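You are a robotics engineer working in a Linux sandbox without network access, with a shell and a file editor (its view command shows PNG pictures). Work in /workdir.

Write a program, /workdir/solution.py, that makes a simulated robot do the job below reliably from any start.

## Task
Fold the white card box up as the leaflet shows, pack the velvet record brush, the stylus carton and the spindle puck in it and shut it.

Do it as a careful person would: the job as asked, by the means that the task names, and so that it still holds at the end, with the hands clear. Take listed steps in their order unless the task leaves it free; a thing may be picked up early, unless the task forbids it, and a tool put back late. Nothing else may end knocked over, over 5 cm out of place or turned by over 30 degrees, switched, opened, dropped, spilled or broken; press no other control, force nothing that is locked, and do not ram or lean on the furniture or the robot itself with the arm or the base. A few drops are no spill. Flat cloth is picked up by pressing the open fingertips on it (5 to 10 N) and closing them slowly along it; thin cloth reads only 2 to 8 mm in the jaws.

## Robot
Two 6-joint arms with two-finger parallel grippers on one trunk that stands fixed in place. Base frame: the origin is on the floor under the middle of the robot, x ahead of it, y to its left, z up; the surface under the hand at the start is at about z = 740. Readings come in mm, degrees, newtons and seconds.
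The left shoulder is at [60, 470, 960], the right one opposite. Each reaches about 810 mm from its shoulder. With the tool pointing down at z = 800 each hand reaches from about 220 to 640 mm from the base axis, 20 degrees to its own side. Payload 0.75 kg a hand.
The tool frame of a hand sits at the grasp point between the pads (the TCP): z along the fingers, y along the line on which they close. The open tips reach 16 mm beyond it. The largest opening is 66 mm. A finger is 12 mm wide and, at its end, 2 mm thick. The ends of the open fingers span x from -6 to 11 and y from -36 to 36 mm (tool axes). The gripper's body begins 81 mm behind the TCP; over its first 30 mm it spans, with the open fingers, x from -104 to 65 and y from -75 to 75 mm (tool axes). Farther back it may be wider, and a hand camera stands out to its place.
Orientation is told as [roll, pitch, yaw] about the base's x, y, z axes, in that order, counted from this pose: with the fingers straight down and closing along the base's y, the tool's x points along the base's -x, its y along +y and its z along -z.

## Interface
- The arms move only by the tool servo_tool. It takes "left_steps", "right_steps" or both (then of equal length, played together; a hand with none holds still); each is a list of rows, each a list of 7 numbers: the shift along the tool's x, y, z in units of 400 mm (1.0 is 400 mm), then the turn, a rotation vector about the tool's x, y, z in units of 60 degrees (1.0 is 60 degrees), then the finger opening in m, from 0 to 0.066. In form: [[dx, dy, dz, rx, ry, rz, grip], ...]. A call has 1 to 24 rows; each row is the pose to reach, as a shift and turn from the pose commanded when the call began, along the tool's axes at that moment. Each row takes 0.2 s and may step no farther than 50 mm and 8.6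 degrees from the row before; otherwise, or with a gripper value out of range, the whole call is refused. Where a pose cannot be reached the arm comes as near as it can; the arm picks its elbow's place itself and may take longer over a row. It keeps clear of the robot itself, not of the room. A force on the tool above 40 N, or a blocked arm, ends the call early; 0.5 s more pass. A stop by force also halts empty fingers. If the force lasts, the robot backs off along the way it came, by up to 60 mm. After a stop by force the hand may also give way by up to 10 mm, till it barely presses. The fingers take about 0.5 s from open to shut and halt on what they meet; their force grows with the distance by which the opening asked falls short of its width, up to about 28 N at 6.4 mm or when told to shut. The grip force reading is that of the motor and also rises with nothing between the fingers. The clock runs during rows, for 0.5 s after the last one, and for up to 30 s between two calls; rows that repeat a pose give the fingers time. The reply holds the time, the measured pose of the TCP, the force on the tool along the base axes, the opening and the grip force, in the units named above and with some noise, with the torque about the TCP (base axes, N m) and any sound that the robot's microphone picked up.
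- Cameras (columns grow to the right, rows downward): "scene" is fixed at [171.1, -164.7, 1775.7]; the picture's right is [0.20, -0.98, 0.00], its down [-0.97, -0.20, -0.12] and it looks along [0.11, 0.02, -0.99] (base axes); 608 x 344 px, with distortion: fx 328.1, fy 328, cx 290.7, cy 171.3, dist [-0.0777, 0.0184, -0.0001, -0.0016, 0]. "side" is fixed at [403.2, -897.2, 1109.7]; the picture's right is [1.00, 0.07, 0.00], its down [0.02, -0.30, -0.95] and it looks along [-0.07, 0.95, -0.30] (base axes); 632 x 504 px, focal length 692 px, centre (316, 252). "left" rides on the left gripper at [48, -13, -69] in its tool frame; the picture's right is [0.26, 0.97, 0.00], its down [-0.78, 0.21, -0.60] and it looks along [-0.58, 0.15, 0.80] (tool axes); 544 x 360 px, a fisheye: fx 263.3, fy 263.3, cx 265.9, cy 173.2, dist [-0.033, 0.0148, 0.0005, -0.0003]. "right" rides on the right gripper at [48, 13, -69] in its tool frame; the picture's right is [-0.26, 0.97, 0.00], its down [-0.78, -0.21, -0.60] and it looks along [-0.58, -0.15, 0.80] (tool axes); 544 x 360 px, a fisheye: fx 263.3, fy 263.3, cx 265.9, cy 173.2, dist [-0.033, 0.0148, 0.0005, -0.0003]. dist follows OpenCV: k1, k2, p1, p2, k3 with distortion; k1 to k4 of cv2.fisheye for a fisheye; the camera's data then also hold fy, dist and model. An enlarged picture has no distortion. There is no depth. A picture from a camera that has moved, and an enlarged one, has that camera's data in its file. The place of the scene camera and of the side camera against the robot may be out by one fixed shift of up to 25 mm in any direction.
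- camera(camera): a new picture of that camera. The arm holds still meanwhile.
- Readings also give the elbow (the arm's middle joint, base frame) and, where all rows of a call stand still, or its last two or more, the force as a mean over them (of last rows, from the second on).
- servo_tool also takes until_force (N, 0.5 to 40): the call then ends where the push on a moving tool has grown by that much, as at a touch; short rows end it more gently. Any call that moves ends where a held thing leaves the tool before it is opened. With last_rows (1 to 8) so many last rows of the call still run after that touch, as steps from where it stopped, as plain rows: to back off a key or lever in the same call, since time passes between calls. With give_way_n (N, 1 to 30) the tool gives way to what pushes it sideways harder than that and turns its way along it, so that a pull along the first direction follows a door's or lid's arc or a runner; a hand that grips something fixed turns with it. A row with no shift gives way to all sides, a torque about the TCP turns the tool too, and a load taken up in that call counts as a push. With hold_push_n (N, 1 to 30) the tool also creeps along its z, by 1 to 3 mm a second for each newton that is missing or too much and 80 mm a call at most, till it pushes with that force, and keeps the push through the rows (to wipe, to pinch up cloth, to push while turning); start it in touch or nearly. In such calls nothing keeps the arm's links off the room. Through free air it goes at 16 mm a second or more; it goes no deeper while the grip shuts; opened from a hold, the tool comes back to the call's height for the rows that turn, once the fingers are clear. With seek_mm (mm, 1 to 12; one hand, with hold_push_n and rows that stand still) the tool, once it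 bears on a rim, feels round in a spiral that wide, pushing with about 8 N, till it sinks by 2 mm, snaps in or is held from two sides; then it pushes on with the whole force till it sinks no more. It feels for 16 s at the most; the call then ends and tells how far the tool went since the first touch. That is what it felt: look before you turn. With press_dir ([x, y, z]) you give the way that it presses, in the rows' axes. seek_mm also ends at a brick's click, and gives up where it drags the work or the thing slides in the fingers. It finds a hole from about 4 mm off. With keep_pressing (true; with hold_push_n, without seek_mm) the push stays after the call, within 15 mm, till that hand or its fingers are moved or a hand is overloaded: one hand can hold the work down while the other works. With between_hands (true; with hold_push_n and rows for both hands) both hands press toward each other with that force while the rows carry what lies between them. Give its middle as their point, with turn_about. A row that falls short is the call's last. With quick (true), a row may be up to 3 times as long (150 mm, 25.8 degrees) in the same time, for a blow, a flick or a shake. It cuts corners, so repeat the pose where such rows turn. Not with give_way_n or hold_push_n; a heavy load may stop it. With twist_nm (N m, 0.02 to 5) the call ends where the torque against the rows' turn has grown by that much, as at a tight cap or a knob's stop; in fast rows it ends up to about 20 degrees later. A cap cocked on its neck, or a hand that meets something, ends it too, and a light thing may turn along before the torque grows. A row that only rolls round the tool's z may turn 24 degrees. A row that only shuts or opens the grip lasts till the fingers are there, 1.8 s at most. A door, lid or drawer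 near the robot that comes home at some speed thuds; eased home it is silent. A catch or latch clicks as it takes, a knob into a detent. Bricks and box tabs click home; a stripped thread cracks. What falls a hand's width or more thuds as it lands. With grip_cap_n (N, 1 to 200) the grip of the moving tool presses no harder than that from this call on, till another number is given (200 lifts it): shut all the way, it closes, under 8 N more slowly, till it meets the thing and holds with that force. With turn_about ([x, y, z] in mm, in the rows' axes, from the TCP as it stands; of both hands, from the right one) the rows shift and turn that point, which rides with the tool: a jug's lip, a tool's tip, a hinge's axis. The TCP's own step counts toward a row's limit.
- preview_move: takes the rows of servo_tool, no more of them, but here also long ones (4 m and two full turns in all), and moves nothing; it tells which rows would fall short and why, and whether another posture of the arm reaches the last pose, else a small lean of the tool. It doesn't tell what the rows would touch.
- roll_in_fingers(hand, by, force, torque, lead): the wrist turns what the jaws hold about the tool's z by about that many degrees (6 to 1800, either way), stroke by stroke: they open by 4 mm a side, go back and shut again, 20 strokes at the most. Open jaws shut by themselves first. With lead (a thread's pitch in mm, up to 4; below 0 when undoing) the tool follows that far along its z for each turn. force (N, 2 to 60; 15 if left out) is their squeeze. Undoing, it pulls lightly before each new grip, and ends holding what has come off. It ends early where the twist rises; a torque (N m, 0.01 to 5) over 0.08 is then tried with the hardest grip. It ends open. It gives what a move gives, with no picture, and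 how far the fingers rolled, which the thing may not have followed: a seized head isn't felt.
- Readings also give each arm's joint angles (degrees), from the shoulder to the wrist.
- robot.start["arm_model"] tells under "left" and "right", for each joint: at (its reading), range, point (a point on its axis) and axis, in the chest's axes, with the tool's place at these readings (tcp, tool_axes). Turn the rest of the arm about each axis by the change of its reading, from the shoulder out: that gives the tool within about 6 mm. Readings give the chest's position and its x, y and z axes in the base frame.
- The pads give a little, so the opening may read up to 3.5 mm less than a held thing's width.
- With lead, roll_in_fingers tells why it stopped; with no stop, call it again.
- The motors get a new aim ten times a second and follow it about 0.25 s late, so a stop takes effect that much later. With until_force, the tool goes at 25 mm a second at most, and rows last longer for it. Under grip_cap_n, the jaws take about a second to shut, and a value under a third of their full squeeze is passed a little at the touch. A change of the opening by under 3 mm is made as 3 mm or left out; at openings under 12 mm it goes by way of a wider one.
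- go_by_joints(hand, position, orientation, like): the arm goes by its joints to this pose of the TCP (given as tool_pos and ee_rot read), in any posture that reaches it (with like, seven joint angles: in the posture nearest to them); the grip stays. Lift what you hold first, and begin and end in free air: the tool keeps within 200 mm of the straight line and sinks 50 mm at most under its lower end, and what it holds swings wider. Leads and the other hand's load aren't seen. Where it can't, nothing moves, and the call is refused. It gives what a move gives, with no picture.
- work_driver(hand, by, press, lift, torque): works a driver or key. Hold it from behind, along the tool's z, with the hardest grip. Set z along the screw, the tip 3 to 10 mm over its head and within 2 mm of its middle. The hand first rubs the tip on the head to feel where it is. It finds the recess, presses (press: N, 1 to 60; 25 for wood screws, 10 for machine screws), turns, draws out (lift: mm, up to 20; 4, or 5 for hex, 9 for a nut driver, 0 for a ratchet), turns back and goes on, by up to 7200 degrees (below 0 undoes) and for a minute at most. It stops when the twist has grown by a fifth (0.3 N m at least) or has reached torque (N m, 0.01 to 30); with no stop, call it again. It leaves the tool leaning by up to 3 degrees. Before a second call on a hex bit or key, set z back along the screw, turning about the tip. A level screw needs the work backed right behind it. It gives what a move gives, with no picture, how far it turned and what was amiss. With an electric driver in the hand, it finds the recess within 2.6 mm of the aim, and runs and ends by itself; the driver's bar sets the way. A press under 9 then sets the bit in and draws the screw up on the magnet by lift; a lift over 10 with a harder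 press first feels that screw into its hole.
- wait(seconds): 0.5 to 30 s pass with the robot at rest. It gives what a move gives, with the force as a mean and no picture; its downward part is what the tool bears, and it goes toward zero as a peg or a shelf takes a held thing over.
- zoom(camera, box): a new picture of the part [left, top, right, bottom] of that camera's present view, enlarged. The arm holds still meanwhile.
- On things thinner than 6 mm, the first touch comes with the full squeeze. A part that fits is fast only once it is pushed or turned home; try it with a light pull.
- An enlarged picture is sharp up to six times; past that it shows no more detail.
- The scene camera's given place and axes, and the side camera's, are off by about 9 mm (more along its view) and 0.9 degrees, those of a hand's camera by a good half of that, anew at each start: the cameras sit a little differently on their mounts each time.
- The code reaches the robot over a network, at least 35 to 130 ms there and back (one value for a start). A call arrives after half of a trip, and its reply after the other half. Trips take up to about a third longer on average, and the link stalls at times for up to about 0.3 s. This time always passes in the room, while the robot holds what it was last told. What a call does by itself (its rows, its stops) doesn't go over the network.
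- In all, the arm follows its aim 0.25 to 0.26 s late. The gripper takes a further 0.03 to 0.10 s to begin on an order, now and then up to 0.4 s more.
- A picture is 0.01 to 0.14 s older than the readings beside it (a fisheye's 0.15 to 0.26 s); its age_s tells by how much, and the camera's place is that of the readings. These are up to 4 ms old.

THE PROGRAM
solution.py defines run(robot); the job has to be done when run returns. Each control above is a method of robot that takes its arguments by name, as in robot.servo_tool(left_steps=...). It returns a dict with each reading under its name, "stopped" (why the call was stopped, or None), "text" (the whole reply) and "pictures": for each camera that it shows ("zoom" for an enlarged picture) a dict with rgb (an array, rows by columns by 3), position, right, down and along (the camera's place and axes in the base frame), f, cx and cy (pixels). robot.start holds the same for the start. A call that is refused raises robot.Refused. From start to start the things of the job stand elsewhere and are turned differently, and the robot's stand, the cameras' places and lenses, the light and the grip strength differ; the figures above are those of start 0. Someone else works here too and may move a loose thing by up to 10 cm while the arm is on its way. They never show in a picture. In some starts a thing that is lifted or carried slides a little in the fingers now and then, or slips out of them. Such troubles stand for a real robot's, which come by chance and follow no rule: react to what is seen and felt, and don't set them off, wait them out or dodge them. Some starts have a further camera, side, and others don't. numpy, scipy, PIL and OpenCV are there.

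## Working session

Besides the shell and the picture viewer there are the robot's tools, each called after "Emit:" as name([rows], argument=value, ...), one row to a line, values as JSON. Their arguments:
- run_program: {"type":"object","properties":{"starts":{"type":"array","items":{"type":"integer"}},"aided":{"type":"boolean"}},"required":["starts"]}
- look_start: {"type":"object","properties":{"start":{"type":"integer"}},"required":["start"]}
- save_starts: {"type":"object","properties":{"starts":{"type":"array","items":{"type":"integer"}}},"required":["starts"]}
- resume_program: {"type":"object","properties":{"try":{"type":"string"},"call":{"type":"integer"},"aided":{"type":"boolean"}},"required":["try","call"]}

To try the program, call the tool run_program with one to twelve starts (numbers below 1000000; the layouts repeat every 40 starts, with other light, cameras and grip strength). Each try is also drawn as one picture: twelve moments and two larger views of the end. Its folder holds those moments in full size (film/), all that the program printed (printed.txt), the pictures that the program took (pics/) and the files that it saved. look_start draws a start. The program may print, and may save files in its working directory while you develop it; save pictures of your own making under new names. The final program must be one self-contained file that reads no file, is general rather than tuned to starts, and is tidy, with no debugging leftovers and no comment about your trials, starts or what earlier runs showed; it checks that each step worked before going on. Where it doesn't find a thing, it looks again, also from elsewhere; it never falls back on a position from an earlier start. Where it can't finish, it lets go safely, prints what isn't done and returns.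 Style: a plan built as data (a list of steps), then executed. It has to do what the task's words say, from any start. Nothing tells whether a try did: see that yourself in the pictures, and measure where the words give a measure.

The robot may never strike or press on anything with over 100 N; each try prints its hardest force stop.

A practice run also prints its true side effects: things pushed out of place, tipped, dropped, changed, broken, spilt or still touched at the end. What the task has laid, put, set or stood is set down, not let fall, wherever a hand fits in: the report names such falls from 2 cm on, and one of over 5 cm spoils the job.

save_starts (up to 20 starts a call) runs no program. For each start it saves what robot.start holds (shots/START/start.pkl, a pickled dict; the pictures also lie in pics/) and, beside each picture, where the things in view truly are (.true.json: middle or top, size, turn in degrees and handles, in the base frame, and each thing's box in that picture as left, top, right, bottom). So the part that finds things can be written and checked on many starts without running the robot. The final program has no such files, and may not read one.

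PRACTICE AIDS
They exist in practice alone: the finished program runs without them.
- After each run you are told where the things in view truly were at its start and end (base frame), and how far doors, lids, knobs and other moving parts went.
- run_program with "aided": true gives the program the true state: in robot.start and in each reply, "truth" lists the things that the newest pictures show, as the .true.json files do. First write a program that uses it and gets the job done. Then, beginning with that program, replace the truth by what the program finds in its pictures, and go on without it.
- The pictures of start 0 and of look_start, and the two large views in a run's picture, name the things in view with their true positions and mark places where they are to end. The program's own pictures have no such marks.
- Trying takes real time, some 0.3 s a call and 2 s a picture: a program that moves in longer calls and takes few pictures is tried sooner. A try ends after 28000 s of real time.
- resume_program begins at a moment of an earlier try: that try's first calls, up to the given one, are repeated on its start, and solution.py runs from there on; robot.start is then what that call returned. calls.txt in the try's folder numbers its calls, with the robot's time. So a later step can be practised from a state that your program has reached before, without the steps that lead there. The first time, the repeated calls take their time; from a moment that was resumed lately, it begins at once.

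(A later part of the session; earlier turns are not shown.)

Emit:
run_program(starts=[20,21,22,23,24,25,26,27,28,29], aided=false)

```text
start 20: the program ran to its end; ended at 1644 s after 693 calls; force stops 0; side effects: none; picture: runs/102_start20/film.png
truly, at the start (base frame, mm): white card box middle [445.0, 145.0, 741.0], turned -2.0 degrees; velvet record brush middle [305.0, -191.0, 750.0], turned -33.0 degrees; white card box inside top [445.0, 147.0, 743.0], turned -2.0 degrees; stylus carton middle [635.0, -193.0, 749.0], turned 128.0 degrees; spindle puck middle [470.0, -167.0, 748.0], turned 143.0 degrees; white card box left front ear middle [327.0, 43.0, 741.0], turned to -0.0 degrees (shut 90.0, open 0.0); white card box left side middle [332.0, 150.0, 741.0], turned to -0.0 degrees (shut 90.0, open 0.0); white card box inner wall middle [438.0, -22.0, 741.0], turned to -0.0 degrees (shut 90.0, open 0.0); white card box front wall middle [440.0, 37.0, 741.0], turned to -0.0 degrees (shut 90.0, open 0.0); white card box wall top middle [439.0, 7.0, 741.0], turned to -0.0 degrees (shut 90.0, open 0.0); white card box left back ear middle [336.0, 257.0, 741.0], turned to 0.0 degrees (shut 90.0, open 0.0); white card box back wall middle [449.0, 253.0, 741.0], turned to -0.0 degrees (shut 90.0, open 0.0); white card box right front ear middle [553.0, 33.0, 741.0], turned to -0.0 degrees (shut 90.0, open 0.0); white card box right side middle [558.0, 141.0, 741.0], turned to -0.0 degrees (shut 90.0, open 0.0); white card box right back ear middle [562.0, 248.0, 741.0], turned to 0.0 degrees (shut 90.0, open 0.0); white card box left lid wing middle [351.0, 364.0, 741.0], turned to 0.0 degrees (shut 90.0, open 0.0)
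truly, at the end (base frame, mm): white card box middle [404.0, -3.0, 742.0], turned 0.0 degrees; velvet record brush middle [383.0, 13.0, 753.0], turned 0.0 degrees; white card box inside top [404.0, -2.0, 743.0], turned 0.0 degrees; stylus carton middle [369.0, -36.0, 752.0], turned 90.0 degrees; spindle puck middle [430.0, -40.0, 752.0], turned 54.0 degrees; white card box wall top middle [404.0, -82.0, 794.0], turned to 94.8 degrees (shut 90.0, open 0.0); white card box left front ear middle [348.0, -82.0, 767.0], turned to 89.6 degrees (shut 90.0, open 0.0); white card box left back ear middle [347.0, 75.0, 767.0], turned to 89.5 degrees (shut 90.0, open 0.0); white card box front wall middle [405.0, -85.0, 768.0], turned to 89.5 degrees (shut 90.0, open 0.0); white card box back wall middle [404.0, 79.0, 768.0], turned to 87.6 degrees (shut 90.0, open 0.0); white card box inner wall middle [404.0, -78.0, 768.0], turned to 84.4 degrees (shut 90.0, open 0.0); patching spool middle [396.0, -790.0, 767.0], turned -90.0 degrees; white card box lid flap middle [404.0, -74.0, 772.0], turned to 87.3 degrees (shut 90.0, open 0.0); white card box right back ear middle [461.0, 75.0, 768.0], turned to 89.5 degrees (shut 90.0, open 0.0); white card box right front ear middle [462.0, -82.0, 768.0], turned to 89.6 degrees (shut 90.0, open 0.0)
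truly, parts that move: white card box left front ear turns from 90 (shut) to 0 (open) degrees: -0 at the start, -78.9 to 161.9 on the way, 89.6 at the end; white card box left side turns from 90 (shut) to 0 (open) degrees: -0 at the start, -0 to 162 on the way, 91.4 at the end; white card box inner wall turns from 90 (shut) to 0 (open) degrees: -0 at the start, -0 to 109.8 on the way, 84.4 at the end; white card box front wall turns from 90 (shut) to 0 (open) degrees: -0 at the start, -0.1 to 90.5 on the way, 89.5 at the end; white card box wall top turns from 90 (shut) to 0 (open) degrees: -0 at the start, -0.1 to 98.4 on the way, 94.8 at the end; white card box left back ear turns from 90 (shut) to 0 (open) degrees: 0 at the start, -78.9 to 167.9 on the way, 89.5 at the end; white card box back wall turns from 90 (shut) to 0 (open) degrees: -0 at the start, -1.5 to 90.5 on the way, 87.6 at the end; white card box right front ear turns from 90 (shut) to 0 (open) degrees: -0 at the start, -72.8 to 158.7 on the way, 89.6 at the end
While trying to shut the lid: the box is not seen where it should be
While trying to shut the lid: the box is not seen where it should be
The box is folded, packed and shut.

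start 21: the program ran to its end; ended at 1669 s after 739 calls; force stops 0; side effects: none; picture: runs/102_start21/film.png
truly, at the start (base frame, mm): white card box middle [337.0, 65.0, 741.0], turned 24.0 degrees; velvet record brush middle [522.0, -245.0, 750.0], turned -4.0 degrees; white card box inside top [336.0, 66.0, 743.0], turned 24.0 degrees; stylus carton middle [467.0, -176.0, 749.0], turned -88.0 degrees; spindle puck middle [375.0, -179.0, 748.0], turned -115.0 degrees; white card box back wall middle [293.0, 164.0, 741.0], turned to -0.0 degrees (shut 90.0, open 0.0); white card box right side middle [441.0, 110.0, 741.0], turned to -0.0 degrees (shut 90.0, open 0.0); white card box right back ear middle [397.0, 209.0, 741.0], turned to 0.0 degrees (shut 90.0, open 0.0); white card box left side middle [233.0, 19.0, 741.0], turned to -0.0 degrees (shut 90.0, open 0.0); white card box left back ear middle [190.0, 118.0, 741.0], turned to 0.0 degrees (shut 90.0, open 0.0); white card box front wall middle [380.0, -34.0, 741.0], turned to -0.0 degrees (shut 90.0, open 0.0); white card box lid middle [252.0, 258.0, 741.0], turned to -0.0 degrees (shut 90.0, open 0.0); white card box right front ear middle [484.0, 12.0, 741.0], turned to -0.0 degrees (shut 90.0, open 0.0); white card box inner wall middle [404.0, -89.0, 741.0], turned to -0.0 degrees (shut 90.0, open 0.0); white card box right lid wing middle [345.0, 303.0, 741.0], turned to 0.0 degrees (shut 90.0, open 0.0); white card box wall top middle [392.0, -62.0, 741.0], turned to -0.0 degrees (shut 90.0, open 0.0)
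truly, at the end (base frame, mm): white card box middle [405.0, -12.0, 741.0], turned -3.0 degrees; velvet record brush middle [400.0, 5.0, 753.0], turned -3.0 degrees; white card box inside top [406.0, -10.0, 743.0], turned -3.0 degrees; stylus carton middle [373.0, -43.0, 752.0], turned -92.0 degrees; spindle puck middle [432.0, -52.0, 751.0], turned 152.0 degrees; white card box wall top middle [401.0, -90.0, 794.0], turned to 93.2 degrees (shut 90.0, open 0.0); white card box front wall middle [401.0, -94.0, 768.0], turned to 89.5 degrees (shut 90.0, open 0.0); white card box left front ear middle [344.0, -87.0, 768.0], turned to 89.6 degrees (shut 90.0, open 0.0); white card box lid flap middle [402.0, -82.0, 775.0], turned to 88.1 degrees (shut 90.0, open 0.0); white card box inner wall middle [402.0, -87.0, 768.0], turned to 86.0 degrees (shut 90.0, open 0.0); white card box left back ear middle [352.0, 69.0, 768.0], turned to 89.5 degrees (shut 90.0, open 0.0); white card box right front ear middle [459.0, -93.0, 768.0], turned to 89.6 degrees (shut 90.0, open 0.0); white card box back wall middle [410.0, 71.0, 768.0], turned to 87.6 degrees (shut 90.0, open 0.0)
truly, parts that move: white card box back wall turns from 90 (shut) to 0 (open) degrees: -0 at the start, -1.9 to 90.6 on the way, 87.6 at the end; white card box right side turns from 90 (shut) to 0 (open) degrees: -0 at the start, -0 to 155.1 on the way, 90 at the end; white card box right back ear turns from 90 (shut) to 0 (open) degrees: 0 at the start, -59.9 to 168.3 on the way, 89.5 at the end; white card box left side turns from 90 (shut) to 0 (open) degrees: -0 at the start, -0 to 158 on the way, 90 at the end; white card box left back ear turns from 90 (shut) to 0 (open) degrees: 0 at the start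, -70.4 to 167.4 on the way, 89.5 at the end; white card box front wall turns from 90 (shut) to 0 (open) degrees: -0 at the start, -0.1 to 90.5 on the way, 89.5 at the end; white card box lid turns from 90 (shut) to 0 (open) degrees: -0 at the start, -0.7 to 91.4 on the way, 91.4 at the end; white card box right front ear turns from 90 (shut) to 0 (open) degrees: -0 at the start, -60 to 160.1 on the way, 89.6 at the end
The box is folded, packed and shut.

start 22: the program ran to its end; ended at 1535 s after 663 calls; force stops 0; side effects: none; picture: runs/102_start22/film.png
truly, at the start (base frame, mm): white card box middle [405.0, 140.0, 741.0], turned 5.0 degrees; velvet record brush middle [656.0, -147.0, 750.0], turned -104.0 degrees; white card box inside top [405.0, 142.0, 743.0], turned 5.0 degrees; stylus carton middle [504.0, -212.0, 749.0], turned 71.0 degrees; spindle puck middle [545.0, -82.0, 748.0], turned -52.0 degrees; white card box left side middle [293.0, 131.0, 741.0], turned to -0.0 degrees (shut 90.0, open 0.0); white card box left front ear middle [302.0, 24.0, 741.0], turned to -0.0 degrees (shut 90.0, open 0.0); white card box inner wall middle [419.0, -27.0, 741.0], turned to -0.0 degrees (shut 90.0, open 0.0); white card box front wall middle [414.0, 33.0, 741.0], turned to -0.0 degrees (shut 90.0, open 0.0); white card box left back ear middle [284.0, 238.0, 741.0], turned to 0.0 degrees (shut 90.0, open 0.0); white card box wall top middle [417.0, 3.0, 741.0], turned to -0.0 degrees (shut 90.0, open 0.0); white card box back wall middle [396.0, 248.0, 741.0], turned to -0.0 degrees (shut 90.0, open 0.0); white card box right side middle [518.0, 150.0, 741.0], turned to -0.0 degrees (shut 90.0, open 0.0); white card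 box right front ear middle [527.0, 43.0, 741.0], turned to -0.0 degrees (shut 90.0, open 0.0); white card box left lid wing middle [285.0, 346.0, 741.0], turned to 0.0 degrees (shut 90.0, open 0.0); white card box lid middle [388.0, 351.0, 741.0], turned to 0.0 degrees (shut 90.0, open 0.0)
truly, at the end (base frame, mm): white card box middle [407.0, -3.0, 741.0], turned -1.0 degrees; velvet record brush middle [405.0, 17.0, 753.0], turned 179.0 degrees; white card box inside top [407.0, -1.0, 743.0], turned -1.0 degrees; stylus carton middle [375.0, -40.0, 752.0], turned 89.0 degrees; spindle puck middle [434.0, -38.0, 751.0], turned 36.0 degrees; patching spool middle [396.0, -690.0, 767.0], turned -90.0 degrees; notions tin middle [526.0, -670.0, 757.0], turned -90.0 degrees; white card box wall top middle [406.0, -81.0, 794.0], turned to 92.2 degrees (shut 90.0, open 0.0); white card box left front ear middle [349.0, -80.0, 768.0], turned to 89.6 degrees (shut 90.0, open 0.0); white card box front wall middle [406.0, -84.0, 768.0], turned to 89.5 degrees (shut 90.0, open 0.0); white card box lid flap middle [406.0, -73.0, 777.0], turned to 88.8 degrees (shut 90.0, open 0.0); white card box inner wall middle [406.0, -77.0, 768.0], turned to 87.0 degrees (shut 90.0, open 0.0); white card box left back ear middle [351.0, 76.0, 768.0], turned to 89.5 degrees (shut 90.0, open 0.0); white card box back wall middle [408.0, 80.0, 768.0], turned to 87.5 degrees (shut 90.0, open 0.0); white card box right front ear middle [464.0, -82.0, 768.0], turned to 89.6 degrees (shut 90.0, open 0.0)
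truly, parts that move: white card box left side turns from 90 (shut) to 0 (open) degrees: -0 at the start, -0 to 153.4 on the way, 90.1 at the end; white card box left front ear turns from 90 (shut) to 0 (open) degrees: -0 at the start, -54 to 158.6 on the way, 89.6 at the end; white card box inner wall turns from 90 (shut) to 0 (open) degrees: -0 at the start, -0 to 109.3 on the way, 87 at the end; white card box front wall turns from 90 (shut) to 0 (open) degrees: -0 at the start, -0.1 to 90.6 on the way, 89.5 at the end; white card box left back ear turns from 90 (shut) to 0 (open) degrees: 0 at the start, -54 to 167.3 on the way, 89.5 at the end; white card box wall top turns from 90 (shut) to 0 (open) degrees: -0 at the start, -0.1 to 98 on the way, 92.2 at the end; white card box back wall turns from 90 (shut) to 0 (open) degrees: -0 at the start, -1.9 to 90.5 on the way, 87.5 at the end; white card box right side turns from 90 (shut) to 0 (open) degrees: -0 at the start, -0 to 156.6 on the way, 90.1 at the end
The box is folded, packed and shut.

start 23: the program ran to its end; ended at 1600 s after 687 calls; force stops 0; side effects: none; picture: runs/102_start23/film.png
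truly, at the start (base frame, mm): white card box middle [393.0, 94.0, 741.0], turned -6.0 degrees; velvet record brush middle [630.0, -126.0, 750.0], turned -67.0 degrees; white card box inside top [393.0, 96.0, 743.0], turned -6.0 degrees; stylus carton middle [501.0, -194.0, 749.0], turned -162.0 degrees; spindle puck middle [359.0, -316.0, 748.0], turned -12.0 degrees; white card box left side middle [281.0, 106.0, 741.0], turned to -0.0 degrees (shut 90.0, open 0.0); white card box front wall middle [382.0, -14.0, 741.0], turned to -0.0 degrees (shut 90.0, open 0.0); white card box left front ear middle [270.0, -1.0, 741.0], turned to -0.0 degrees (shut 90.0, open 0.0); white card box wall top middle [379.0, -43.0, 741.0], turned to -0.0 degrees (shut 90.0, open 0.0); white card box inner wall middle [376.0, -73.0, 741.0], turned to -0.0 degrees (shut 90.0, open 0.0); white card box back wall middle [404.0, 202.0, 741.0], turned to -0.0 degrees (shut 90.0, open 0.0); white card box left back ear middle [292.0, 213.0, 741.0], turned to 0.0 degrees (shut 90.0, open 0.0); white card box right side middle [506.0, 83.0, 741.0], turned to -0.0 degrees (shut 90.0, open 0.0); white card box right front ear middle [495.0, -24.0, 741.0], turned to -0.0 degrees (shut 90.0, open 0.0); white card box right back ear middle [517.0, 190.0, 741.0], turned to 0.0 degrees (shut 90.0, open 0.0); white card box lid middle [415.0, 304.0, 741.0], turned to 0.0 degrees (shut 90.0, open 0.0)
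truly, at the end (base frame, mm): white card box middle [403.0, 4.0, 741.0], turned 1.0 degrees; velvet record brush middle [396.0, 20.0, 753.0], turned 1.0 degrees; white card box inside top [403.0, 5.0, 743.0], turned 1.0 degrees; stylus carton middle [374.0, -35.0, 752.0], turned -89.0 degrees; spindle puck middle [434.0, -30.0, 751.0], turned -102.0 degrees; white card box wall top middle [405.0, -75.0, 795.0], turned to 90.5 degrees (shut 90.0, open 0.0); white card box left front ear middle [347.0, -76.0, 768.0], turned to 89.6 degrees (shut 90.0, open 0.0); white card box left back ear middle [345.0, 81.0, 768.0], turned to 89.5 degrees (shut 90.0, open 0.0); white card box front wall middle [405.0, -78.0, 768.0], turned to 89.5 degrees (shut 90.0, open 0.0); white card box back wall middle [402.0, 86.0, 768.0], turned to 87.5 degrees (shut 90.0, open 0.0); white card box lid flap middle [404.0, -67.0, 777.0], turned to 88.6 degrees (shut 90.0, open 0.0); white card box inner wall middle [405.0, -71.0, 768.0], turned to 88.7 degrees (shut 90.0, open 0.0); white card box right front ear middle [462.0, -74.0, 768.0], turned to 89.6 degrees (shut 90.0, open 0.0); white card box right back ear middle [459.0, 83.0, 768.0], turned to 89.5 degrees (shut 90.0, open 0.0)
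truly, parts that move: white card box left side turns from 90 (shut) to 0 (open) degrees: -0 at the start, -0 to 153.4 on the way, 90 at the end; white card box front wall turns from 90 (shut) to 0 (open) degrees: -0 at the start, -0.1 to 90.5 on the way, 89.5 at the end; white card box left front ear turns from 90 (shut) to 0 (open) degrees: -0 at the start, -54 to 158.1 on the way, 89.6 at the end; white card box wall top turns from 90 (shut) to 0 (open) degrees: -0 at the start, -0.1 to 97.4 on the way, 90.5 at the end; white card box inner wall turns from 90 (shut) to 0 (open) degrees: -0 at the start, -0 to 109.5 on the way, 88.7 at the end; white card box back wall turns from 90 (shut) to 0 (open) degrees: -0 at the start, -0.1 to 90.5 on the way, 87.5 at the end; white card box left back ear turns from 90 (shut) to 0 (open) degrees: 0 at the start, -54 to 168.3 on the way, 89.5 at the end; white card box right side turns from 90 (shut) to 0 (open) degrees: -0 at the start, -0 to 157.8 on the way, 90.1 at the end
The box is folded, packed and shut.

start 24: the program ran to its end; ended at 1577 s after 682 calls; force stops 0; side effects: none; picture: runs/102_start24/film.png
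truly, at the start (base frame, mm): white card box middle [449.0, 145.0, 741.0], turned -17.0 degrees; velvet record brush middle [437.0, -126.0, 750.0], turned 120.0 degrees; white card box inside top [449.0, 147.0, 743.0], turned -17.0 degrees; stylus carton middle [549.0, -225.0, 749.0], turned -174.0 degrees; spindle puck middle [558.0, -147.0, 748.0], turned -44.0 degrees; white card box left front ear middle [309.0, 75.0, 741.0], turned to -0.0 degrees (shut 90.0, open 0.0); white card box left side middle [341.0, 178.0, 741.0], turned to -0.0 degrees (shut 90.0, open 0.0); white card box front wall middle [417.0, 41.0, 741.0], turned to -0.0 degrees (shut 90.0, open 0.0); white card box wall top middle [409.0, 13.0, 741.0], turned to -0.0 degrees (shut 90.0, open 0.0); white card box inner wall middle [400.0, -15.0, 741.0], turned to -0.0 degrees (shut 90.0, open 0.0); white card box left back ear middle [372.0, 281.0, 741.0], turned to 0.0 degrees (shut 90.0, open 0.0); white card box right front ear middle [526.0, 9.0, 741.0], turned to -0.0 degrees (shut 90.0, open 0.0); white card box back wall middle [480.0, 248.0, 741.0], turned to -0.0 degrees (shut 90.0, open 0.0); white card box right side middle [557.0, 112.0, 741.0], turned to -0.0 degrees (shut 90.0, open 0.0)
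truly, at the end (base frame, mm): white card box middle [397.0, -6.0, 741.0], turned -2.0 degrees; velvet record brush middle [379.0, 11.0, 753.0], turned 178.0 degrees; white card box inside top [397.0, -5.0, 743.0], turned -2.0 degrees; stylus carton middle [366.0, -40.0, 752.0], turned 88.0 degrees; spindle puck middle [425.0, -44.0, 751.0], turned -135.0 degrees; white card box wall top middle [394.0, -85.0, 794.0], turned to 93.5 degrees (shut 90.0, open 0.0); patching spool middle [446.0, -740.0, 767.0], turned -90.0 degrees; white card box front wall middle [394.0, -88.0, 768.0], turned to 89.5 degrees (shut 90.0, open 0.0); white card box left front ear middle [337.0, -83.0, 768.0], turned to 89.6 degrees (shut 90.0, open 0.0); white card box inner wall middle [394.0, -81.0, 768.0], turned to 85.7 degrees (shut 90.0, open 0.0); white card box lid flap middle [394.0, -77.0, 772.0], turned to 87.3 degrees (shut 90.0, open 0.0); white card box left back ear middle [343.0, 74.0, 768.0], turned to 89.5 degrees (shut 90.0, open 0.0); white card box back wall middle [400.0, 76.0, 768.0], turned to 87.6 degrees (shut 90.0, open 0.0); white card box right front ear middle [451.0, -87.0, 768.0], turned to 89.6 degrees (shut 90.0, open 0.0)
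truly, parts that move: white card box left front ear turns from 90 (shut) to 0 (open) degrees: -0 at the start, -78.9 to 157.9 on the way, 89.6 at the end; white card box left side turns from 90 (shut) to 0 (open) degrees: -0 at the start, -0 to 161.7 on the way, 90.8 at the end; white card box front wall turns from 90 (shut) to 0 (open) degrees: -0 at the start, -0.1 to 90.5 on the way, 89.5 at the end; white card box wall top turns from 90 (shut) to 0 (open) degrees: -0 at the start, -0.1 to 97.9 on the way, 93.5 at the end; white card box inner wall turns from 90 (shut) to 0 (open) degrees: -0 at the start, -0 to 110.1 on the way, 85.7 at the end; white card box left back ear turns from 90 (shut) to 0 (open) degrees: 0 at the start, -78.9 to 167.3 on the way, 89.5 at the end; white card box right front ear turns from 90 (shut) to 0 (open) degrees: -0 at the start, -78.2 to 157.3 on the way, 89.6 at the end; white card box back wall turns from 90 (shut) to 0 (open) degrees: -0 at the start, -0.3 to 90.5 on the way, 87.6 at the end
The box is folded, packed and shut.

start 25: the program ran to its end; ended at 1644 s after 721 calls; force stops 0; side effects: none; picture: runs/102_start25/film.png
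truly, at the start (base frame, mm): white card box middle [375.0, 171.0, 741.0], turned 18.0 degrees; velvet record brush middle [256.0, -79.0, 750.0], turned 127.0 degrees; white card box inside top [374.0, 172.0, 743.0], turned 18.0 degrees; stylus carton middle [494.0, -119.0, 749.0], turned 35.0 degrees; spindle puck middle [401.0, -109.0, 748.0], turned 46.0 degrees; white card box front wall middle [409.0, 68.0, 741.0], turned to -0.0 degrees (shut 90.0, open 0.0); white card box right side middle [482.0, 206.0, 741.0], turned to -0.0 degrees (shut 90.0, open 0.0); white card box wall top middle [418.0, 39.0, 741.0], turned to -0.0 degrees (shut 90.0, open 0.0); white card box left side middle [267.0, 135.0, 741.0], turned to -0.0 degrees (shut 90.0, open 0.0); white card box back wall middle [341.0, 273.0, 741.0], turned to -0.0 degrees (shut 90.0, open 0.0); white card box right front ear middle [516.0, 104.0, 741.0], turned to -0.0 degrees (shut 90.0, open 0.0); white card box inner wall middle [427.0, 11.0, 741.0], turned to -0.0 degrees (shut 90.0, open 0.0); white card box left front ear middle [301.0, 33.0, 741.0], turned to -0.0 degrees (shut 90.0, open 0.0); white card box right back ear middle [448.0, 308.0, 741.0], turned to 0.0 degrees (shut 90.0, open 0.0); white card box left back ear middle [234.0, 237.0, 741.0], turned to 0.0 degrees (shut 90.0, open 0.0); white card box lid middle [309.0, 371.0, 741.0], turned to 0.0 degrees (shut 90.0, open 0.0)
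truly, at the end (base frame, mm): white card box middle [399.0, -24.0, 741.0], turned -4.0 degrees; velvet record brush middle [384.0, 0.0, 753.0], turned 178.0 degrees; white card box inside top [399.0, -22.0, 743.0], turned -4.0 degrees; stylus carton middle [370.0, -53.0, 752.0], turned 87.0 degrees; spindle puck middle [454.0, -29.0, 751.0], turned 96.0 degrees; white card box wall top middle [393.0, -103.0, 794.0], turned to 90.6 degrees (shut 90.0, open 0.0); patching spool middle [296.0, -740.0, 767.0], turned -90.0 degrees; notions tin middle [426.0, -720.0, 757.0], turned -90.0 degrees; white card box front wall middle [393.0, -106.0, 768.0], turned to 89.5 degrees (shut 90.0, open 0.0); white card box left front ear middle [337.0, -99.0, 768.0], turned to 89.6 degrees (shut 90.0, open 0.0); white card box inner wall middle [394.0, -99.0, 768.0], turned to 88.6 degrees (shut 90.0, open 0.0); white card box lid flap middle [394.0, -94.0, 772.0], turned to 87.3 degrees (shut 90.0, open 0.0); white card box right front ear middle [450.0, -106.0, 768.0], turned to 89.6 degrees (shut 90.0, open 0.0); white card box left back ear middle [347.0, 58.0, 768.0], turned to 89.5 degrees (shut 90.0, open 0.0); white card box back wall middle [404.0, 58.0, 768.0], turned to 87.6 degrees (shut 90.0, open 0.0)
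truly, parts that move: white card box front wall turns from 90 (shut) to 0 (open) degrees: -0 at the start, -0.1 to 90.5 on the way, 89.5 at the end; white card box right side turns from 90 (shut) to 0 (open) degrees: -0 at the start, -0 to 155.2 on the way, 90.2 at the end; white card box wall top turns from 90 (shut) to 0 (open) degrees: -0 at the start, -0.1 to 98.2 on the way, 90.6 at the end; white card box left side turns from 90 (shut) to 0 (open) degrees: -0 at the start, -0 to 152.6 on the way, 90.3 at the end; white card box back wall turns from 90 (shut) to 0 (open) degrees: -0 at the start, -0.1 to 90.5 on the way, 87.6 at the end; white card box right front ear turns from 90 (shut) to 0 (open) degrees: -0 at the start, -60 to 159.9 on the way, 89.6 at the end; white card box inner wall turns from 90 (shut) to 0 (open) degrees: -0 at the start, -0 to 110.6 on the way, 88.6 at the end; white card box left front ear turns from 90 (shut) to 0 (open) degrees: -0 at the start, -51.2 to 160.6 on the way, 89.6 at the end
While trying to fold the back wall and the lid up: the box is not seen where it should be
The box is folded, packed and shut.

start 26: the program ran to its end; ended at 1615 s after 701 calls; force stops 0; side effects: none; picture: runs/102_start26/film.png
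truly, at the start (base frame, mm): white card box middle [354.0, 144.0, 741.0], turned -6.0 degrees; velvet record brush middle [610.0, -64.0, 750.0], turned 156.0 degrees; white card box inside top [354.0, 146.0, 743.0], turned -6.0 degrees; stylus carton middle [347.0, -136.0, 749.0], turned 39.0 degrees; spindle puck middle [431.0, -142.0, 748.0], turned -175.0 degrees; white card box back wall middle [366.0, 252.0, 741.0], turned to -0.0 degrees (shut 90.0, open 0.0); white card box right back ear middle [478.0, 239.0, 741.0], turned to 0.0 degrees (shut 90.0, open 0.0); white card box inner wall middle [337.0, -23.0, 741.0], turned to -0.0 degrees (shut 90.0, open 0.0); white card box lid middle [376.0, 354.0, 741.0], turned to 0.0 degrees (shut 90.0, open 0.0); white card box right side middle [467.0, 132.0, 741.0], turned to -0.0 degrees (shut 90.0, open 0.0); white card box wall top middle [340.0, 7.0, 741.0], turned to -0.0 degrees (shut 90.0, open 0.0); white card box right lid wing middle [479.0, 347.0, 741.0], turned to 0.0 degrees (shut 90.0, open 0.0); white card box left back ear middle [253.0, 263.0, 741.0], turned to 0.0 degrees (shut 90.0, open 0.0); white card box front wall middle [343.0, 36.0, 741.0], turned to -0.0 degrees (shut 90.0, open 0.0); white card box left side middle [242.0, 156.0, 741.0], turned to -0.0 degrees (shut 90.0, open 0.0); white card box left lid wing middle [275.0, 368.0, 741.0], turned to 0.0 degrees (shut 90.0, open 0.0)
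truly, at the end (base frame, mm): white card box middle [400.0, 2.0, 741.0], turned 0.0 degrees; velvet record brush middle [379.0, 16.0, 753.0], turned 179.0 degrees; white card box inside top [400.0, 4.0, 743.0], turned 0.0 degrees; stylus carton middle [368.0, -32.0, 752.0], turned -91.0 degrees; spindle puck middle [428.0, -33.0, 751.0], turned 95.0 degrees; patching spool middle [396.0, -740.0, 767.0], turned -90.0 degrees; white card box wall top middle [399.0, -76.0, 795.0], turned to 89.7 degrees (shut 90.0, open 0.0); white card box left back ear middle [343.0, 81.0, 768.0], turned to 89.5 degrees (shut 90.0, open 0.0); white card box back wall middle [400.0, 85.0, 768.0], turned to 87.6 degrees (shut 90.0, open 0.0); white card box left front ear middle [342.0, -76.0, 768.0], turned to 89.6 degrees (shut 90.0, open 0.0); notions tin middle [526.0, -720.0, 757.0], turned -90.0 degrees; white card box front wall middle [399.0, -80.0, 768.0], turned to 89.5 degrees (shut 90.0, open 0.0); white card box inner wall middle [399.0, -73.0, 768.0], turned to 89.5 degrees (shut 90.0, open 0.0); white card box lid flap middle [400.0, -68.0, 772.0], turned to 87.4 degrees (shut 90.0, open 0.0); white card box right back ear middle [457.0, 80.0, 768.0], turned to 89.5 degrees (shut 90.0, open 0.0); white card box right front ear middle [457.0, -77.0, 768.0], turned to 89.6 degrees (shut 90.0, open 0.0)
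truly, parts that move: white card box back wall turns from 90 (shut) to 0 (open) degrees: -0 at the start, -0.1 to 90.6 on the way, 87.6 at the end; white card box right back ear turns from 90 (shut) to 0 (open) degrees: 0 at the start, -68.1 to 167.3 on the way, 89.5 at the end; white card box inner wall turns from 90 (shut) to 0 (open) degrees: -0 at the start, -0 to 110.5 on the way, 89.5 at the end; white card box lid turns from 90 (shut) to 0 (open) degrees: 0 at the start, -0.1 to 92.4 on the way, 92.4 at the end; white card box right side turns from 90 (shut) to 0 (open) degrees: -0 at the start, -0 to 157.2 on the way, 90.1 at the end; white card box wall top turns from 90 (shut) to 0 (open) degrees: -0 at the start, -0.3 to 97.1 on the way, 89.7 at the end; white card box right lid wing turns from 90 (shut) to 0 (open) degrees: 0 at the start, 0 to 159.4 on the way, 94.5 at the end; white card box left back ear turns from 90 (shut) to 0 (open) degrees: 0 at the start, -48.8 to 168 on the way, 89.5 at the end
The box is folded, packed and shut.

start 27: the program ran to its end; ended at 1601 s after 684 calls; force stops 0; side effects: none; picture: runs/102_start27/film.png
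truly, at the start (base frame, mm): white card box middle [422.0, 128.0, 741.0], turned -10.0 degrees; velvet record brush middle [568.0, -187.0, 750.0], turned 156.0 degrees; white card box inside top [422.0, 129.0, 743.0], turned -10.0 degrees; stylus carton middle [404.0, -226.0, 749.0], turned 146.0 degrees; spindle puck middle [266.0, -259.0, 748.0], turned 23.0 degrees; white card box left front ear middle [292.0, 40.0, 741.0], turned to -0.0 degrees (shut 90.0, open 0.0); white card box left side middle [310.0, 146.0, 741.0], turned to -0.0 degrees (shut 90.0, open 0.0); white card box front wall middle [404.0, 21.0, 741.0], turned to -0.0 degrees (shut 90.0, open 0.0); white card box wall top middle [399.0, -9.0, 741.0], turned to -0.0 degrees (shut 90.0, open 0.0); white card box inner wall middle [394.0, -38.0, 741.0], turned to -0.0 degrees (shut 90.0, open 0.0); white card box left back ear middle [328.0, 252.0, 741.0], turned to 0.0 degrees (shut 90.0, open 0.0); white card box back wall middle [440.0, 234.0, 741.0], turned to -0.0 degrees (shut 90.0, open 0.0); white card box right front ear middle [515.0, 3.0, 741.0], turned to -0.0 degrees (shut 90.0, open 0.0); white card box right side middle [533.0, 109.0, 741.0], turned to -0.0 degrees (shut 90.0, open 0.0); white card box right back ear middle [551.0, 215.0, 741.0], turned to 0.0 degrees (shut 90.0, open 0.0); white card box left lid wing middle [357.0, 356.0, 741.0], turned to 0.0 degrees (shut 90.0, open 0.0)
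truly, at the end (base frame, mm): white card box middle [406.0, -2.0, 741.0], turned 0.0 degrees; velvet record brush middle [386.0, 14.0, 753.0], turned -179.0 degrees; white card box inside top [406.0, 0.0, 743.0], turned 0.0 degrees; stylus carton middle [375.0, -38.0, 752.0], turned -90.0 degrees; spindle puck middle [434.0, -38.0, 751.0], turned -26.0 degrees; white card box wall top middle [406.0, -80.0, 795.0], turned to 90.4 degrees (shut 90.0, open 0.0); white card box left front ear middle [349.0, -80.0, 768.0], turned to 89.6 degrees (shut 90.0, open 0.0); white card box front wall middle [406.0, -83.0, 768.0], turned to 89.5 degrees (shut 90.0, open 0.0); white card box left back ear middle [348.0, 76.0, 768.0], turned to 89.5 degrees (shut 90.0, open 0.0); white card box inner wall middle [406.0, -76.0, 768.0], turned to 89.0 degrees (shut 90.0, open 0.0); white card box back wall middle [405.0, 81.0, 768.0], turned to 87.6 degrees (shut 90.0, open 0.0); white card box lid flap middle [406.0, -72.0, 772.0], turned to 87.2 degrees (shut 90.0, open 0.0); patching spool middle [346.0, -790.0, 767.0], turned -90.0 degrees; white card box right front ear middle [464.0, -80.0, 768.0], turned to 89.6 degrees (shut 90.0, open 0.0); white card box right back ear middle [462.0, 77.0, 768.0], turned to 89.5 degrees (shut 90.0, open 0.0)
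truly, parts that move: white card box left front ear turns from 90 (shut) to 0 (open) degrees: -0 at the start, -56 to 158.6 on the way, 89.6 at the end; white card box left side turns from 90 (shut) to 0 (open) degrees: -0 at the start, -0 to 154 on the way, 90 at the end; white card box front wall turns from 90 (shut) to 0 (open) degrees: -0 at the start, -0.1 to 90.5 on the way, 89.5 at the end; white card box wall top turns from 90 (shut) to 0 (open) degrees: -0 at the start, -0.1 to 97.9 on the way, 90.4 at the end; white card box inner wall turns from 90 (shut) to 0 (open) degrees: -0 at the start, -0 to 112 on the way, 89 at the end; white card box left back ear turns from 90 (shut) to 0 (open) degrees: 0 at the start, -55.9 to 168.5 on the way, 89.5 at the end; white card box back wall turns from 90 (shut) to 0 (open) degrees: -0 at the start, -0.1 to 90.5 on the way, 87.6 at the end; white card box right front ear turns from 90 (shut) to 0 (open) degrees: -0 at the start, -74.3 to 159.9 on the way, 89.6 at the end
The box is folded, packed and shut.

start 28: the program ran to its end; ended at 1743 s after 744 calls; force stops 0; side effects: none; picture: runs/102_start28/film.png
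truly, at the start (base frame, mm): white card box middle [400.0, 221.0, 741.0], turned 5.0 degrees; velvet record brush middle [430.0, -80.0, 750.0], turned 49.0 degrees; white card box inside top [400.0, 223.0, 743.0], turned 5.0 degrees; stylus carton middle [559.0, -84.0, 749.0], turned -149.0 degrees; spindle puck middle [287.0, 8.0, 748.0], turned -146.0 degrees; white card box back wall middle [390.0, 329.0, 741.0], turned to -0.0 degrees (shut 90.0, open 0.0); white card box left back ear middle [278.0, 318.0, 741.0], turned to 0.0 degrees (shut 90.0, open 0.0); white card box left side middle [287.0, 211.0, 741.0], turned to -0.0 degrees (shut 90.0, open 0.0); white card box right back ear middle [503.0, 338.0, 741.0], turned to 0.0 degrees (shut 90.0, open 0.0); white card box right side middle [513.0, 231.0, 741.0], turned to -0.0 degrees (shut 90.0, open 0.0); white card box lid middle [381.0, 432.0, 741.0], turned to 0.0 degrees (shut 90.0, open 0.0); white card box left front ear middle [297.0, 104.0, 741.0], turned to -0.0 degrees (shut 90.0, open 0.0); white card box front wall middle [410.0, 113.0, 741.0], turned to -0.0 degrees (shut 90.0, open 0.0); white card box inner wall middle [415.0, 54.0, 741.0], turned to -0.0 degrees (shut 90.0, open 0.0); white card box left lid wing middle [279.0, 426.0, 741.0], turned to 0.0 degrees (shut 90.0, open 0.0); white card box wall top middle [412.0, 84.0, 741.0], turned to -0.0 degrees (shut 90.0, open 0.0)
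truly, at the end (base frame, mm): white card box middle [403.0, -1.0, 741.0], turned -3.0 degrees; velvet record brush middle [385.0, 15.0, 753.0], turned -3.0 degrees; white card box inside top [403.0, 1.0, 743.0], turned -3.0 degrees; stylus carton middle [372.0, -33.0, 752.0], turned 87.0 degrees; spindle puck middle [430.0, -40.0, 751.0], turned 120.0 degrees; patching spool middle [346.0, -740.0, 767.0], turned -90.0 degrees; notions tin middle [476.0, -720.0, 757.0], turned -90.0 degrees; white card box wall top middle [399.0, -79.0, 794.0], turned to 90.8 degrees (shut 90.0, open 0.0); white card box left back ear middle [349.0, 80.0, 768.0], turned to 89.5 degrees (shut 90.0, open 0.0); white card box front wall middle [399.0, -83.0, 768.0], turned to 89.5 degrees (shut 90.0, open 0.0); white card box back wall middle [406.0, 82.0, 768.0], turned to 87.7 degrees (shut 90.0, open 0.0); white card box left front ear middle [342.0, -77.0, 768.0], turned to 89.6 degrees (shut 90.0, open 0.0); white card box inner wall middle [399.0, -76.0, 768.0], turned to 88.5 degrees (shut 90.0, open 0.0); white card box lid flap middle [399.0, -71.0, 772.0], turned to 87.1 degrees (shut 90.0, open 0.0); white card box right front ear middle [456.0, -82.0, 768.0], turned to 89.6 degrees (shut 90.0, open 0.0); white card box right back ear middle [463.0, 75.0, 768.0], turned to 89.5 degrees (shut 90.0, open 0.0)
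truly, parts that move: white card box back wall turns from 90 (shut) to 0 (open) degrees: -0 at the start, -0.1 to 90.5 on the way, 87.7 at the end; white card box left back ear turns from 90 (shut) to 0 (open) degrees: 0 at the start, -70.4 to 166.9 on the way, 89.5 at the end; white card box left side turns from 90 (shut) to 0 (open) degrees: -0 at the start, -0 to 158.4 on the way, 90.8 at the end; white card box right back ear turns from 90 (shut) to 0 (open) degrees: 0 at the start, -69.5 to 167.8 on the way, 89.5 at the end; white card box right side turns from 90 (shut) to 0 (open) degrees: -0 at the start, -0 to 157.7 on the way, 90.1 at the end; white card box lid turns from 90 (shut) to 0 (open) degrees: 0 at the start, -0.2 to 92.6 on the way, 92.6 at the end; white card box left front ear turns from 90 (shut) to 0 (open) degrees: -0 at the start, -70.5 to 159 on the way, 89.6 at the end; white card box front wall turns from 90 (shut) to 0 (open) degrees: -0 at the start, -0.1 to 90.5 on the way, 89.5 at the end
The box is folded, packed and shut.

start 29: the program ran to its end; ended at 2100 s after 861 calls; force stops 0; side effects: none; picture: runs/102_start29/film.png
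truly, at the start (base frame, mm): white card box middle [283.0, 120.0, 741.0], turned 31.0 degrees; velvet record brush middle [570.0, -174.0, 750.0], turned 24.0 degrees; white card box inside top [283.0, 122.0, 743.0], turned 31.0 degrees; stylus carton middle [525.0, 2.0, 749.0], turned -111.0 degrees; spindle puck middle [261.0, -122.0, 748.0], turned -180.0 degrees; white card box right side middle [380.0, 179.0, 741.0], turned to -0.0 degrees (shut 90.0, open 0.0); white card box left front ear middle [242.0, -30.0, 741.0], turned to -0.0 degrees (shut 90.0, open 0.0); white card box back wall middle [228.0, 213.0, 741.0], turned to -0.0 degrees (shut 90.0, open 0.0); white card box right back ear middle [325.0, 271.0, 741.0], turned to 0.0 degrees (shut 90.0, open 0.0); white card box front wall middle [339.0, 28.0, 741.0], turned to -0.0 degrees (shut 90.0, open 0.0); white card box right front ear middle [436.0, 86.0, 741.0], turned to -0.0 degrees (shut 90.0, open 0.0); white card box inner wall middle [370.0, -23.0, 741.0], turned to -0.0 degrees (shut 90.0, open 0.0); white card box wall top middle [355.0, 2.0, 741.0], turned to -0.0 degrees (shut 90.0, open 0.0); white card box left side middle [186.0, 62.0, 741.0], turned to 0.0 degrees (shut 90.0, open 0.0); white card box left back ear middle [131.0, 154.0, 741.0], turned to 0.0 degrees (shut 90.0, open 0.0); white card box lid middle [175.0, 301.0, 741.0], turned to -0.0 degrees (shut 90.0, open 0.0)
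truly, at the end (base frame, mm): white card box middle [417.0, -8.0, 741.0], turned 2.0 degrees; velvet record brush middle [398.0, 8.0, 753.0], turned 2.0 degrees; white card box inside top [417.0, -6.0, 743.0], turned 2.0 degrees; stylus carton middle [384.0, -45.0, 752.0], turned -88.0 degrees; spindle puck middle [444.0, -42.0, 751.0], turned 89.0 degrees; box leaflet middle [634.0, 273.0, 873.0], turned -92.0 degrees; patching spool middle [296.0, -740.0, 767.0], turned -90.0 degrees; notions tin middle [426.0, -720.0, 757.0], turned -90.0 degrees; white card box wall top middle [420.0, -86.0, 794.0], turned to 90.7 degrees (shut 90.0, open 0.0); white card box left front ear middle [363.0, -88.0, 768.0], turned to 89.6 degrees (shut 90.0, open 0.0); white card box front wall middle [420.0, -89.0, 768.0], turned to 89.5 degrees (shut 90.0, open 0.0); white card box inner wall middle [420.0, -82.0, 768.0], turned to 88.5 degrees (shut 90.0, open 0.0); white card box lid flap middle [420.0, -78.0, 773.0], turned to 87.5 degrees (shut 90.0, open 0.0); white card box left back ear middle [356.0, 68.0, 768.0], turned to 89.5 degrees (shut 90.0, open 0.0); white card box back wall middle [413.0, 75.0, 768.0], turned to 87.6 degrees (shut 90.0, open 0.0); white card box right front ear middle [477.0, -83.0, 768.0], turned to 89.6 degrees (shut 90.0, open 0.0)
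truly, parts that move: white card box right side turns from 90 (shut) to 0 (open) degrees: -0 at the start, -0 to 157.4 on the way, 90.2 at the end; white card box left front ear turns from 90 (shut) to 0 (open) degrees: -0 at the start, -56.7 to 159.8 on the way, 89.6 at the end; white card box back wall turns from 90 (shut) to 0 (open) degrees: -0 at the start, -1 to 90.5 on the way, 87.6 at the end; white card box right back ear turns from 90 (shut) to 0 (open) degrees: 0 at the start, -67.9 to 168.6 on the way, 89.5 at the end; white card box front wall turns from 90 (shut) to 0 (open) degrees: -0 at the start, -0.1 to 90.5 on the way, 89.5 at the end; white card box right front ear turns from 90 (shut) to 0 (open) degrees: -0 at the start, -67.9 to 161.3 on the way, 89.6 at the end; white card box inner wall turns from 90 (shut) to 0 (open) degrees: -0 at the start, -0 to 111.2 on the way, 88.5 at the end; white card box wall top turns from 90 (shut) to 0 (open) degrees: -0 at the start, -0.1 to 97.8 on the way, 90.7 at the end
While trying to make room for folding: the fingers have missed the velvet record brush
While trying to pack the velvet record brush: the box has been moved
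While trying to pack the velvet record brush: the box has been moved
While trying to pack the spindle puck: the box has been moved
While trying to shut the lid: the box is not seen where it should be
While trying to shut the lid: the box is not seen where it should be
While trying to shut the lid: the box is not seen where it should be
While trying to shut the lid: the box is not seen where it should be
The box is folded, packed and shut.
```

```bash
cd /workdir; ls runs/102_start29/film; ls runs/102_start29/pics | tail -44 | tr '\n' ' '; echo; tail -150 runs/102_start29/calls.txt | grep -n camera | cut -c1-80 | tr '\n' ';'; echo; ls runs/102_start20/pics | tail -30 | tr '\n' ' '; cat dev/mont.py | head -30
```

```text
00_0s.png
01_74s.png
02_134s.png
03_242s.png
04_404s.png
05_519s.png
06_712s.png
07_881s.png
08_1203s.png
09_1648s.png
10_1831s.png
11_2100s.png
858_right.json 858_right.png 860_right.json 860_right.png 861_left.json 861_left.png 865_left.json 865_left.png 868_left.json 868_left.png 869_right.json 869_right.png 870_left.json 870_left.png 871_right.json 871_right.png 873_right.json 873_right.png 874_left.json 874_left.png 877_left.json 877_left.png 880_left.json 880_left.png 881_right.json 881_right.png 882_left.json 882_left.png 883_right.json 883_right.png 885_right.json 885_right.png 886_left.json 886_left.png 891_left.json 891_left.png 900_right.json 900_right.png 902_right.json 902_right.png 919_left.json 919_left.png 920_right.json 920_right.png 
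4:715 1695.2 s camera;7:718 1703.6 s camera;8:719 1703.7 s camera;11:722 1711.5 s camera;17:728 1726.1 s camera;23:734 1734.6 s camera;26:737 1743.3 s camera;27:738 1743.4 s camera;29:740 1749.6 s camera;34:745 1762.7 s camera;41:752 1777.3 s camera;44:755 1784.2 s camera;45:756 1784.3 s camera;46:757 1785.7 s camera;47:758 1785.9 s camera;49:760 1792.1 s camera;54:765 1805.4 s camera;60:771 1814.0 s camera;63:774 1823.7 s camera;64:775 1823.9 s camera;66:777 1830.7 s camera;67:778 1830.9 s camera;70:781 1836.0 s camera;73:784 1845.0 s camera;74:785 1845.1 s camera;75:786 1872.0 s camera;76:787 1872.1 s camera;78:789 1878.9 s camera;79:790 1879.1 s camera;82:793 1884.0 s camera;85:796 1893.0 s camera;86:797 1893.1 s camera;87:798 1919.3 s camera;88:799 1919.5 s camera;90:801 1926.2 s camera;91:802 1926.4 s camera;94:805 1931.5 s camera;97:808 1940.5 s camera;98:809 1940.6 s camera;99:810 1966.3 s camera;100:811 1966.5 s camera;102:813 1973.2 s camera;103:814 1973.4 s camera;106:817 1978.3 s camera;109:820 1987.2 s camera;110:821 1987.3 s camera;111:822 2013.2 s camera;112:823 2013.3 s camera;114:825 2020.1 s camera;115:826 2020.2 s camera;120:831 2027.2 s camera;128:839 2049.7 s camera;130:841 2051.7 s camera;147:858 2087.3 s camera;148:859 2087.4 s camera;
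699_right.json 699_right.png 700_left.json 700_left.png 703_left.json 703_left.png 704_right.json 704_right.png 705_left.json 705_left.png 707_right.json 707_right.png 710_right.json 710_right.png 711_left.json 711_left.png 714_left.json 714_left.png 722_right.json 722_right.png 724_right.json 724_right.png 742_left.json 742_left.png 743_right.json 743_right.png 751_left.json 751_left.png 752_right.json 752_right.png import cv2,numpy as np,glob,sys
def mont(fs,cols=3,w=520,out='pics/a.png',gam=.8):
    I=[]
    for f in fs:
        i=cv2.imread(f); i=cv2.resize(i,(w,int(i.shape[0]*w/i.shape[1])),interpolation=cv2.INTER_AREA); i=(255*(i/255.)**gam).astype(np.uint8)
        cv2.putText(i,f.split('/')[-1][:-4],(4,14),0,.5,(0,255,255),1); I.append(i)
    H=max(i.shape[0] for i in I); I=[cv2.copyMakeBorder(i,0,H-i.shape[0],0,0,0) for i in I]
    while len(I)%cols: I.append(I[0]*0)
    cv2.imwrite(out,np.vstack([np.hstack(I[k:k+cols]) for k in range(0,len(I),cols)]))
if __name__=='__main__':
    d=sorted(glob.glob('runs/'+sys.argv[1]+'*'))[-1] if sys.argv[1]!='last' else sorted(glob.glob('runs/*'))[-1]
    fs=[f for f in sorted(glob.glob(d+'/'+sys.argv[2]+'.png')) if '/000_' not in f]
    if len(sys.argv)>3: fs=eval('fs['+sys.argv[3]+']') if ':' in sys.argv[3] else [fs[int(k)] for k in sys.argv[3].split(',')]
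    cols=int(sys.argv[4]) if len(sys.argv)>4 else 3
    mont(fs,min(cols,len(fs)),int(sys.argv[5]) if len(sys.argv)>5 else 480); print(d,len(fs))
def plot(panels,out='pics/a.png',W=330,H=300):
    """panels: list of (title,[(x,y),...])"""
    I=[]; cols=[(0,0,255),(0,150,0),(255,0,0),(0,150,200),(200,0,200),(100,100,100)]
    for t,S in panels:
        im=np.full((H,W,3),255,np.uint8); X=np.concatenate([s[0] for s in S]); Y=np.concatenate([s[1] for s in S])
        x0,x1,y0,y1=X.min(),X.max()+1e-9,Y.min(),Y.max()+1e-9
        f=lambda x,y:(int(15+(x-x0)/(x1-x0)*(W-30)),int(H-15-(y-y0)/(y1-y0)*(H-45)))
        cv2.line(im,f(0,y0),f(0,y1),(200,200,200)); cv2.line(im,f(x0,0),f(x1,0),(200,200,200))
        for k,(x,y) in enumerate(S):
            P=[f(a,b) for a,b in zip(x,y)]; cv2.polylines(im,[np.array(P)],False,cols[k%6],1,cv2.LINE_AA)
            for p in P: cv2.circle(im,p,2,cols[k%6],-1)
        cv2.putText(im,f'{t} x {x0:.1f}..{x1:.1f} y {y0:.1f}..{y1:.1f}',(4,14),0,.45,(0,0,0),1); I.append(im)
    cv2.imwrite(out,np.hstack(I))
```

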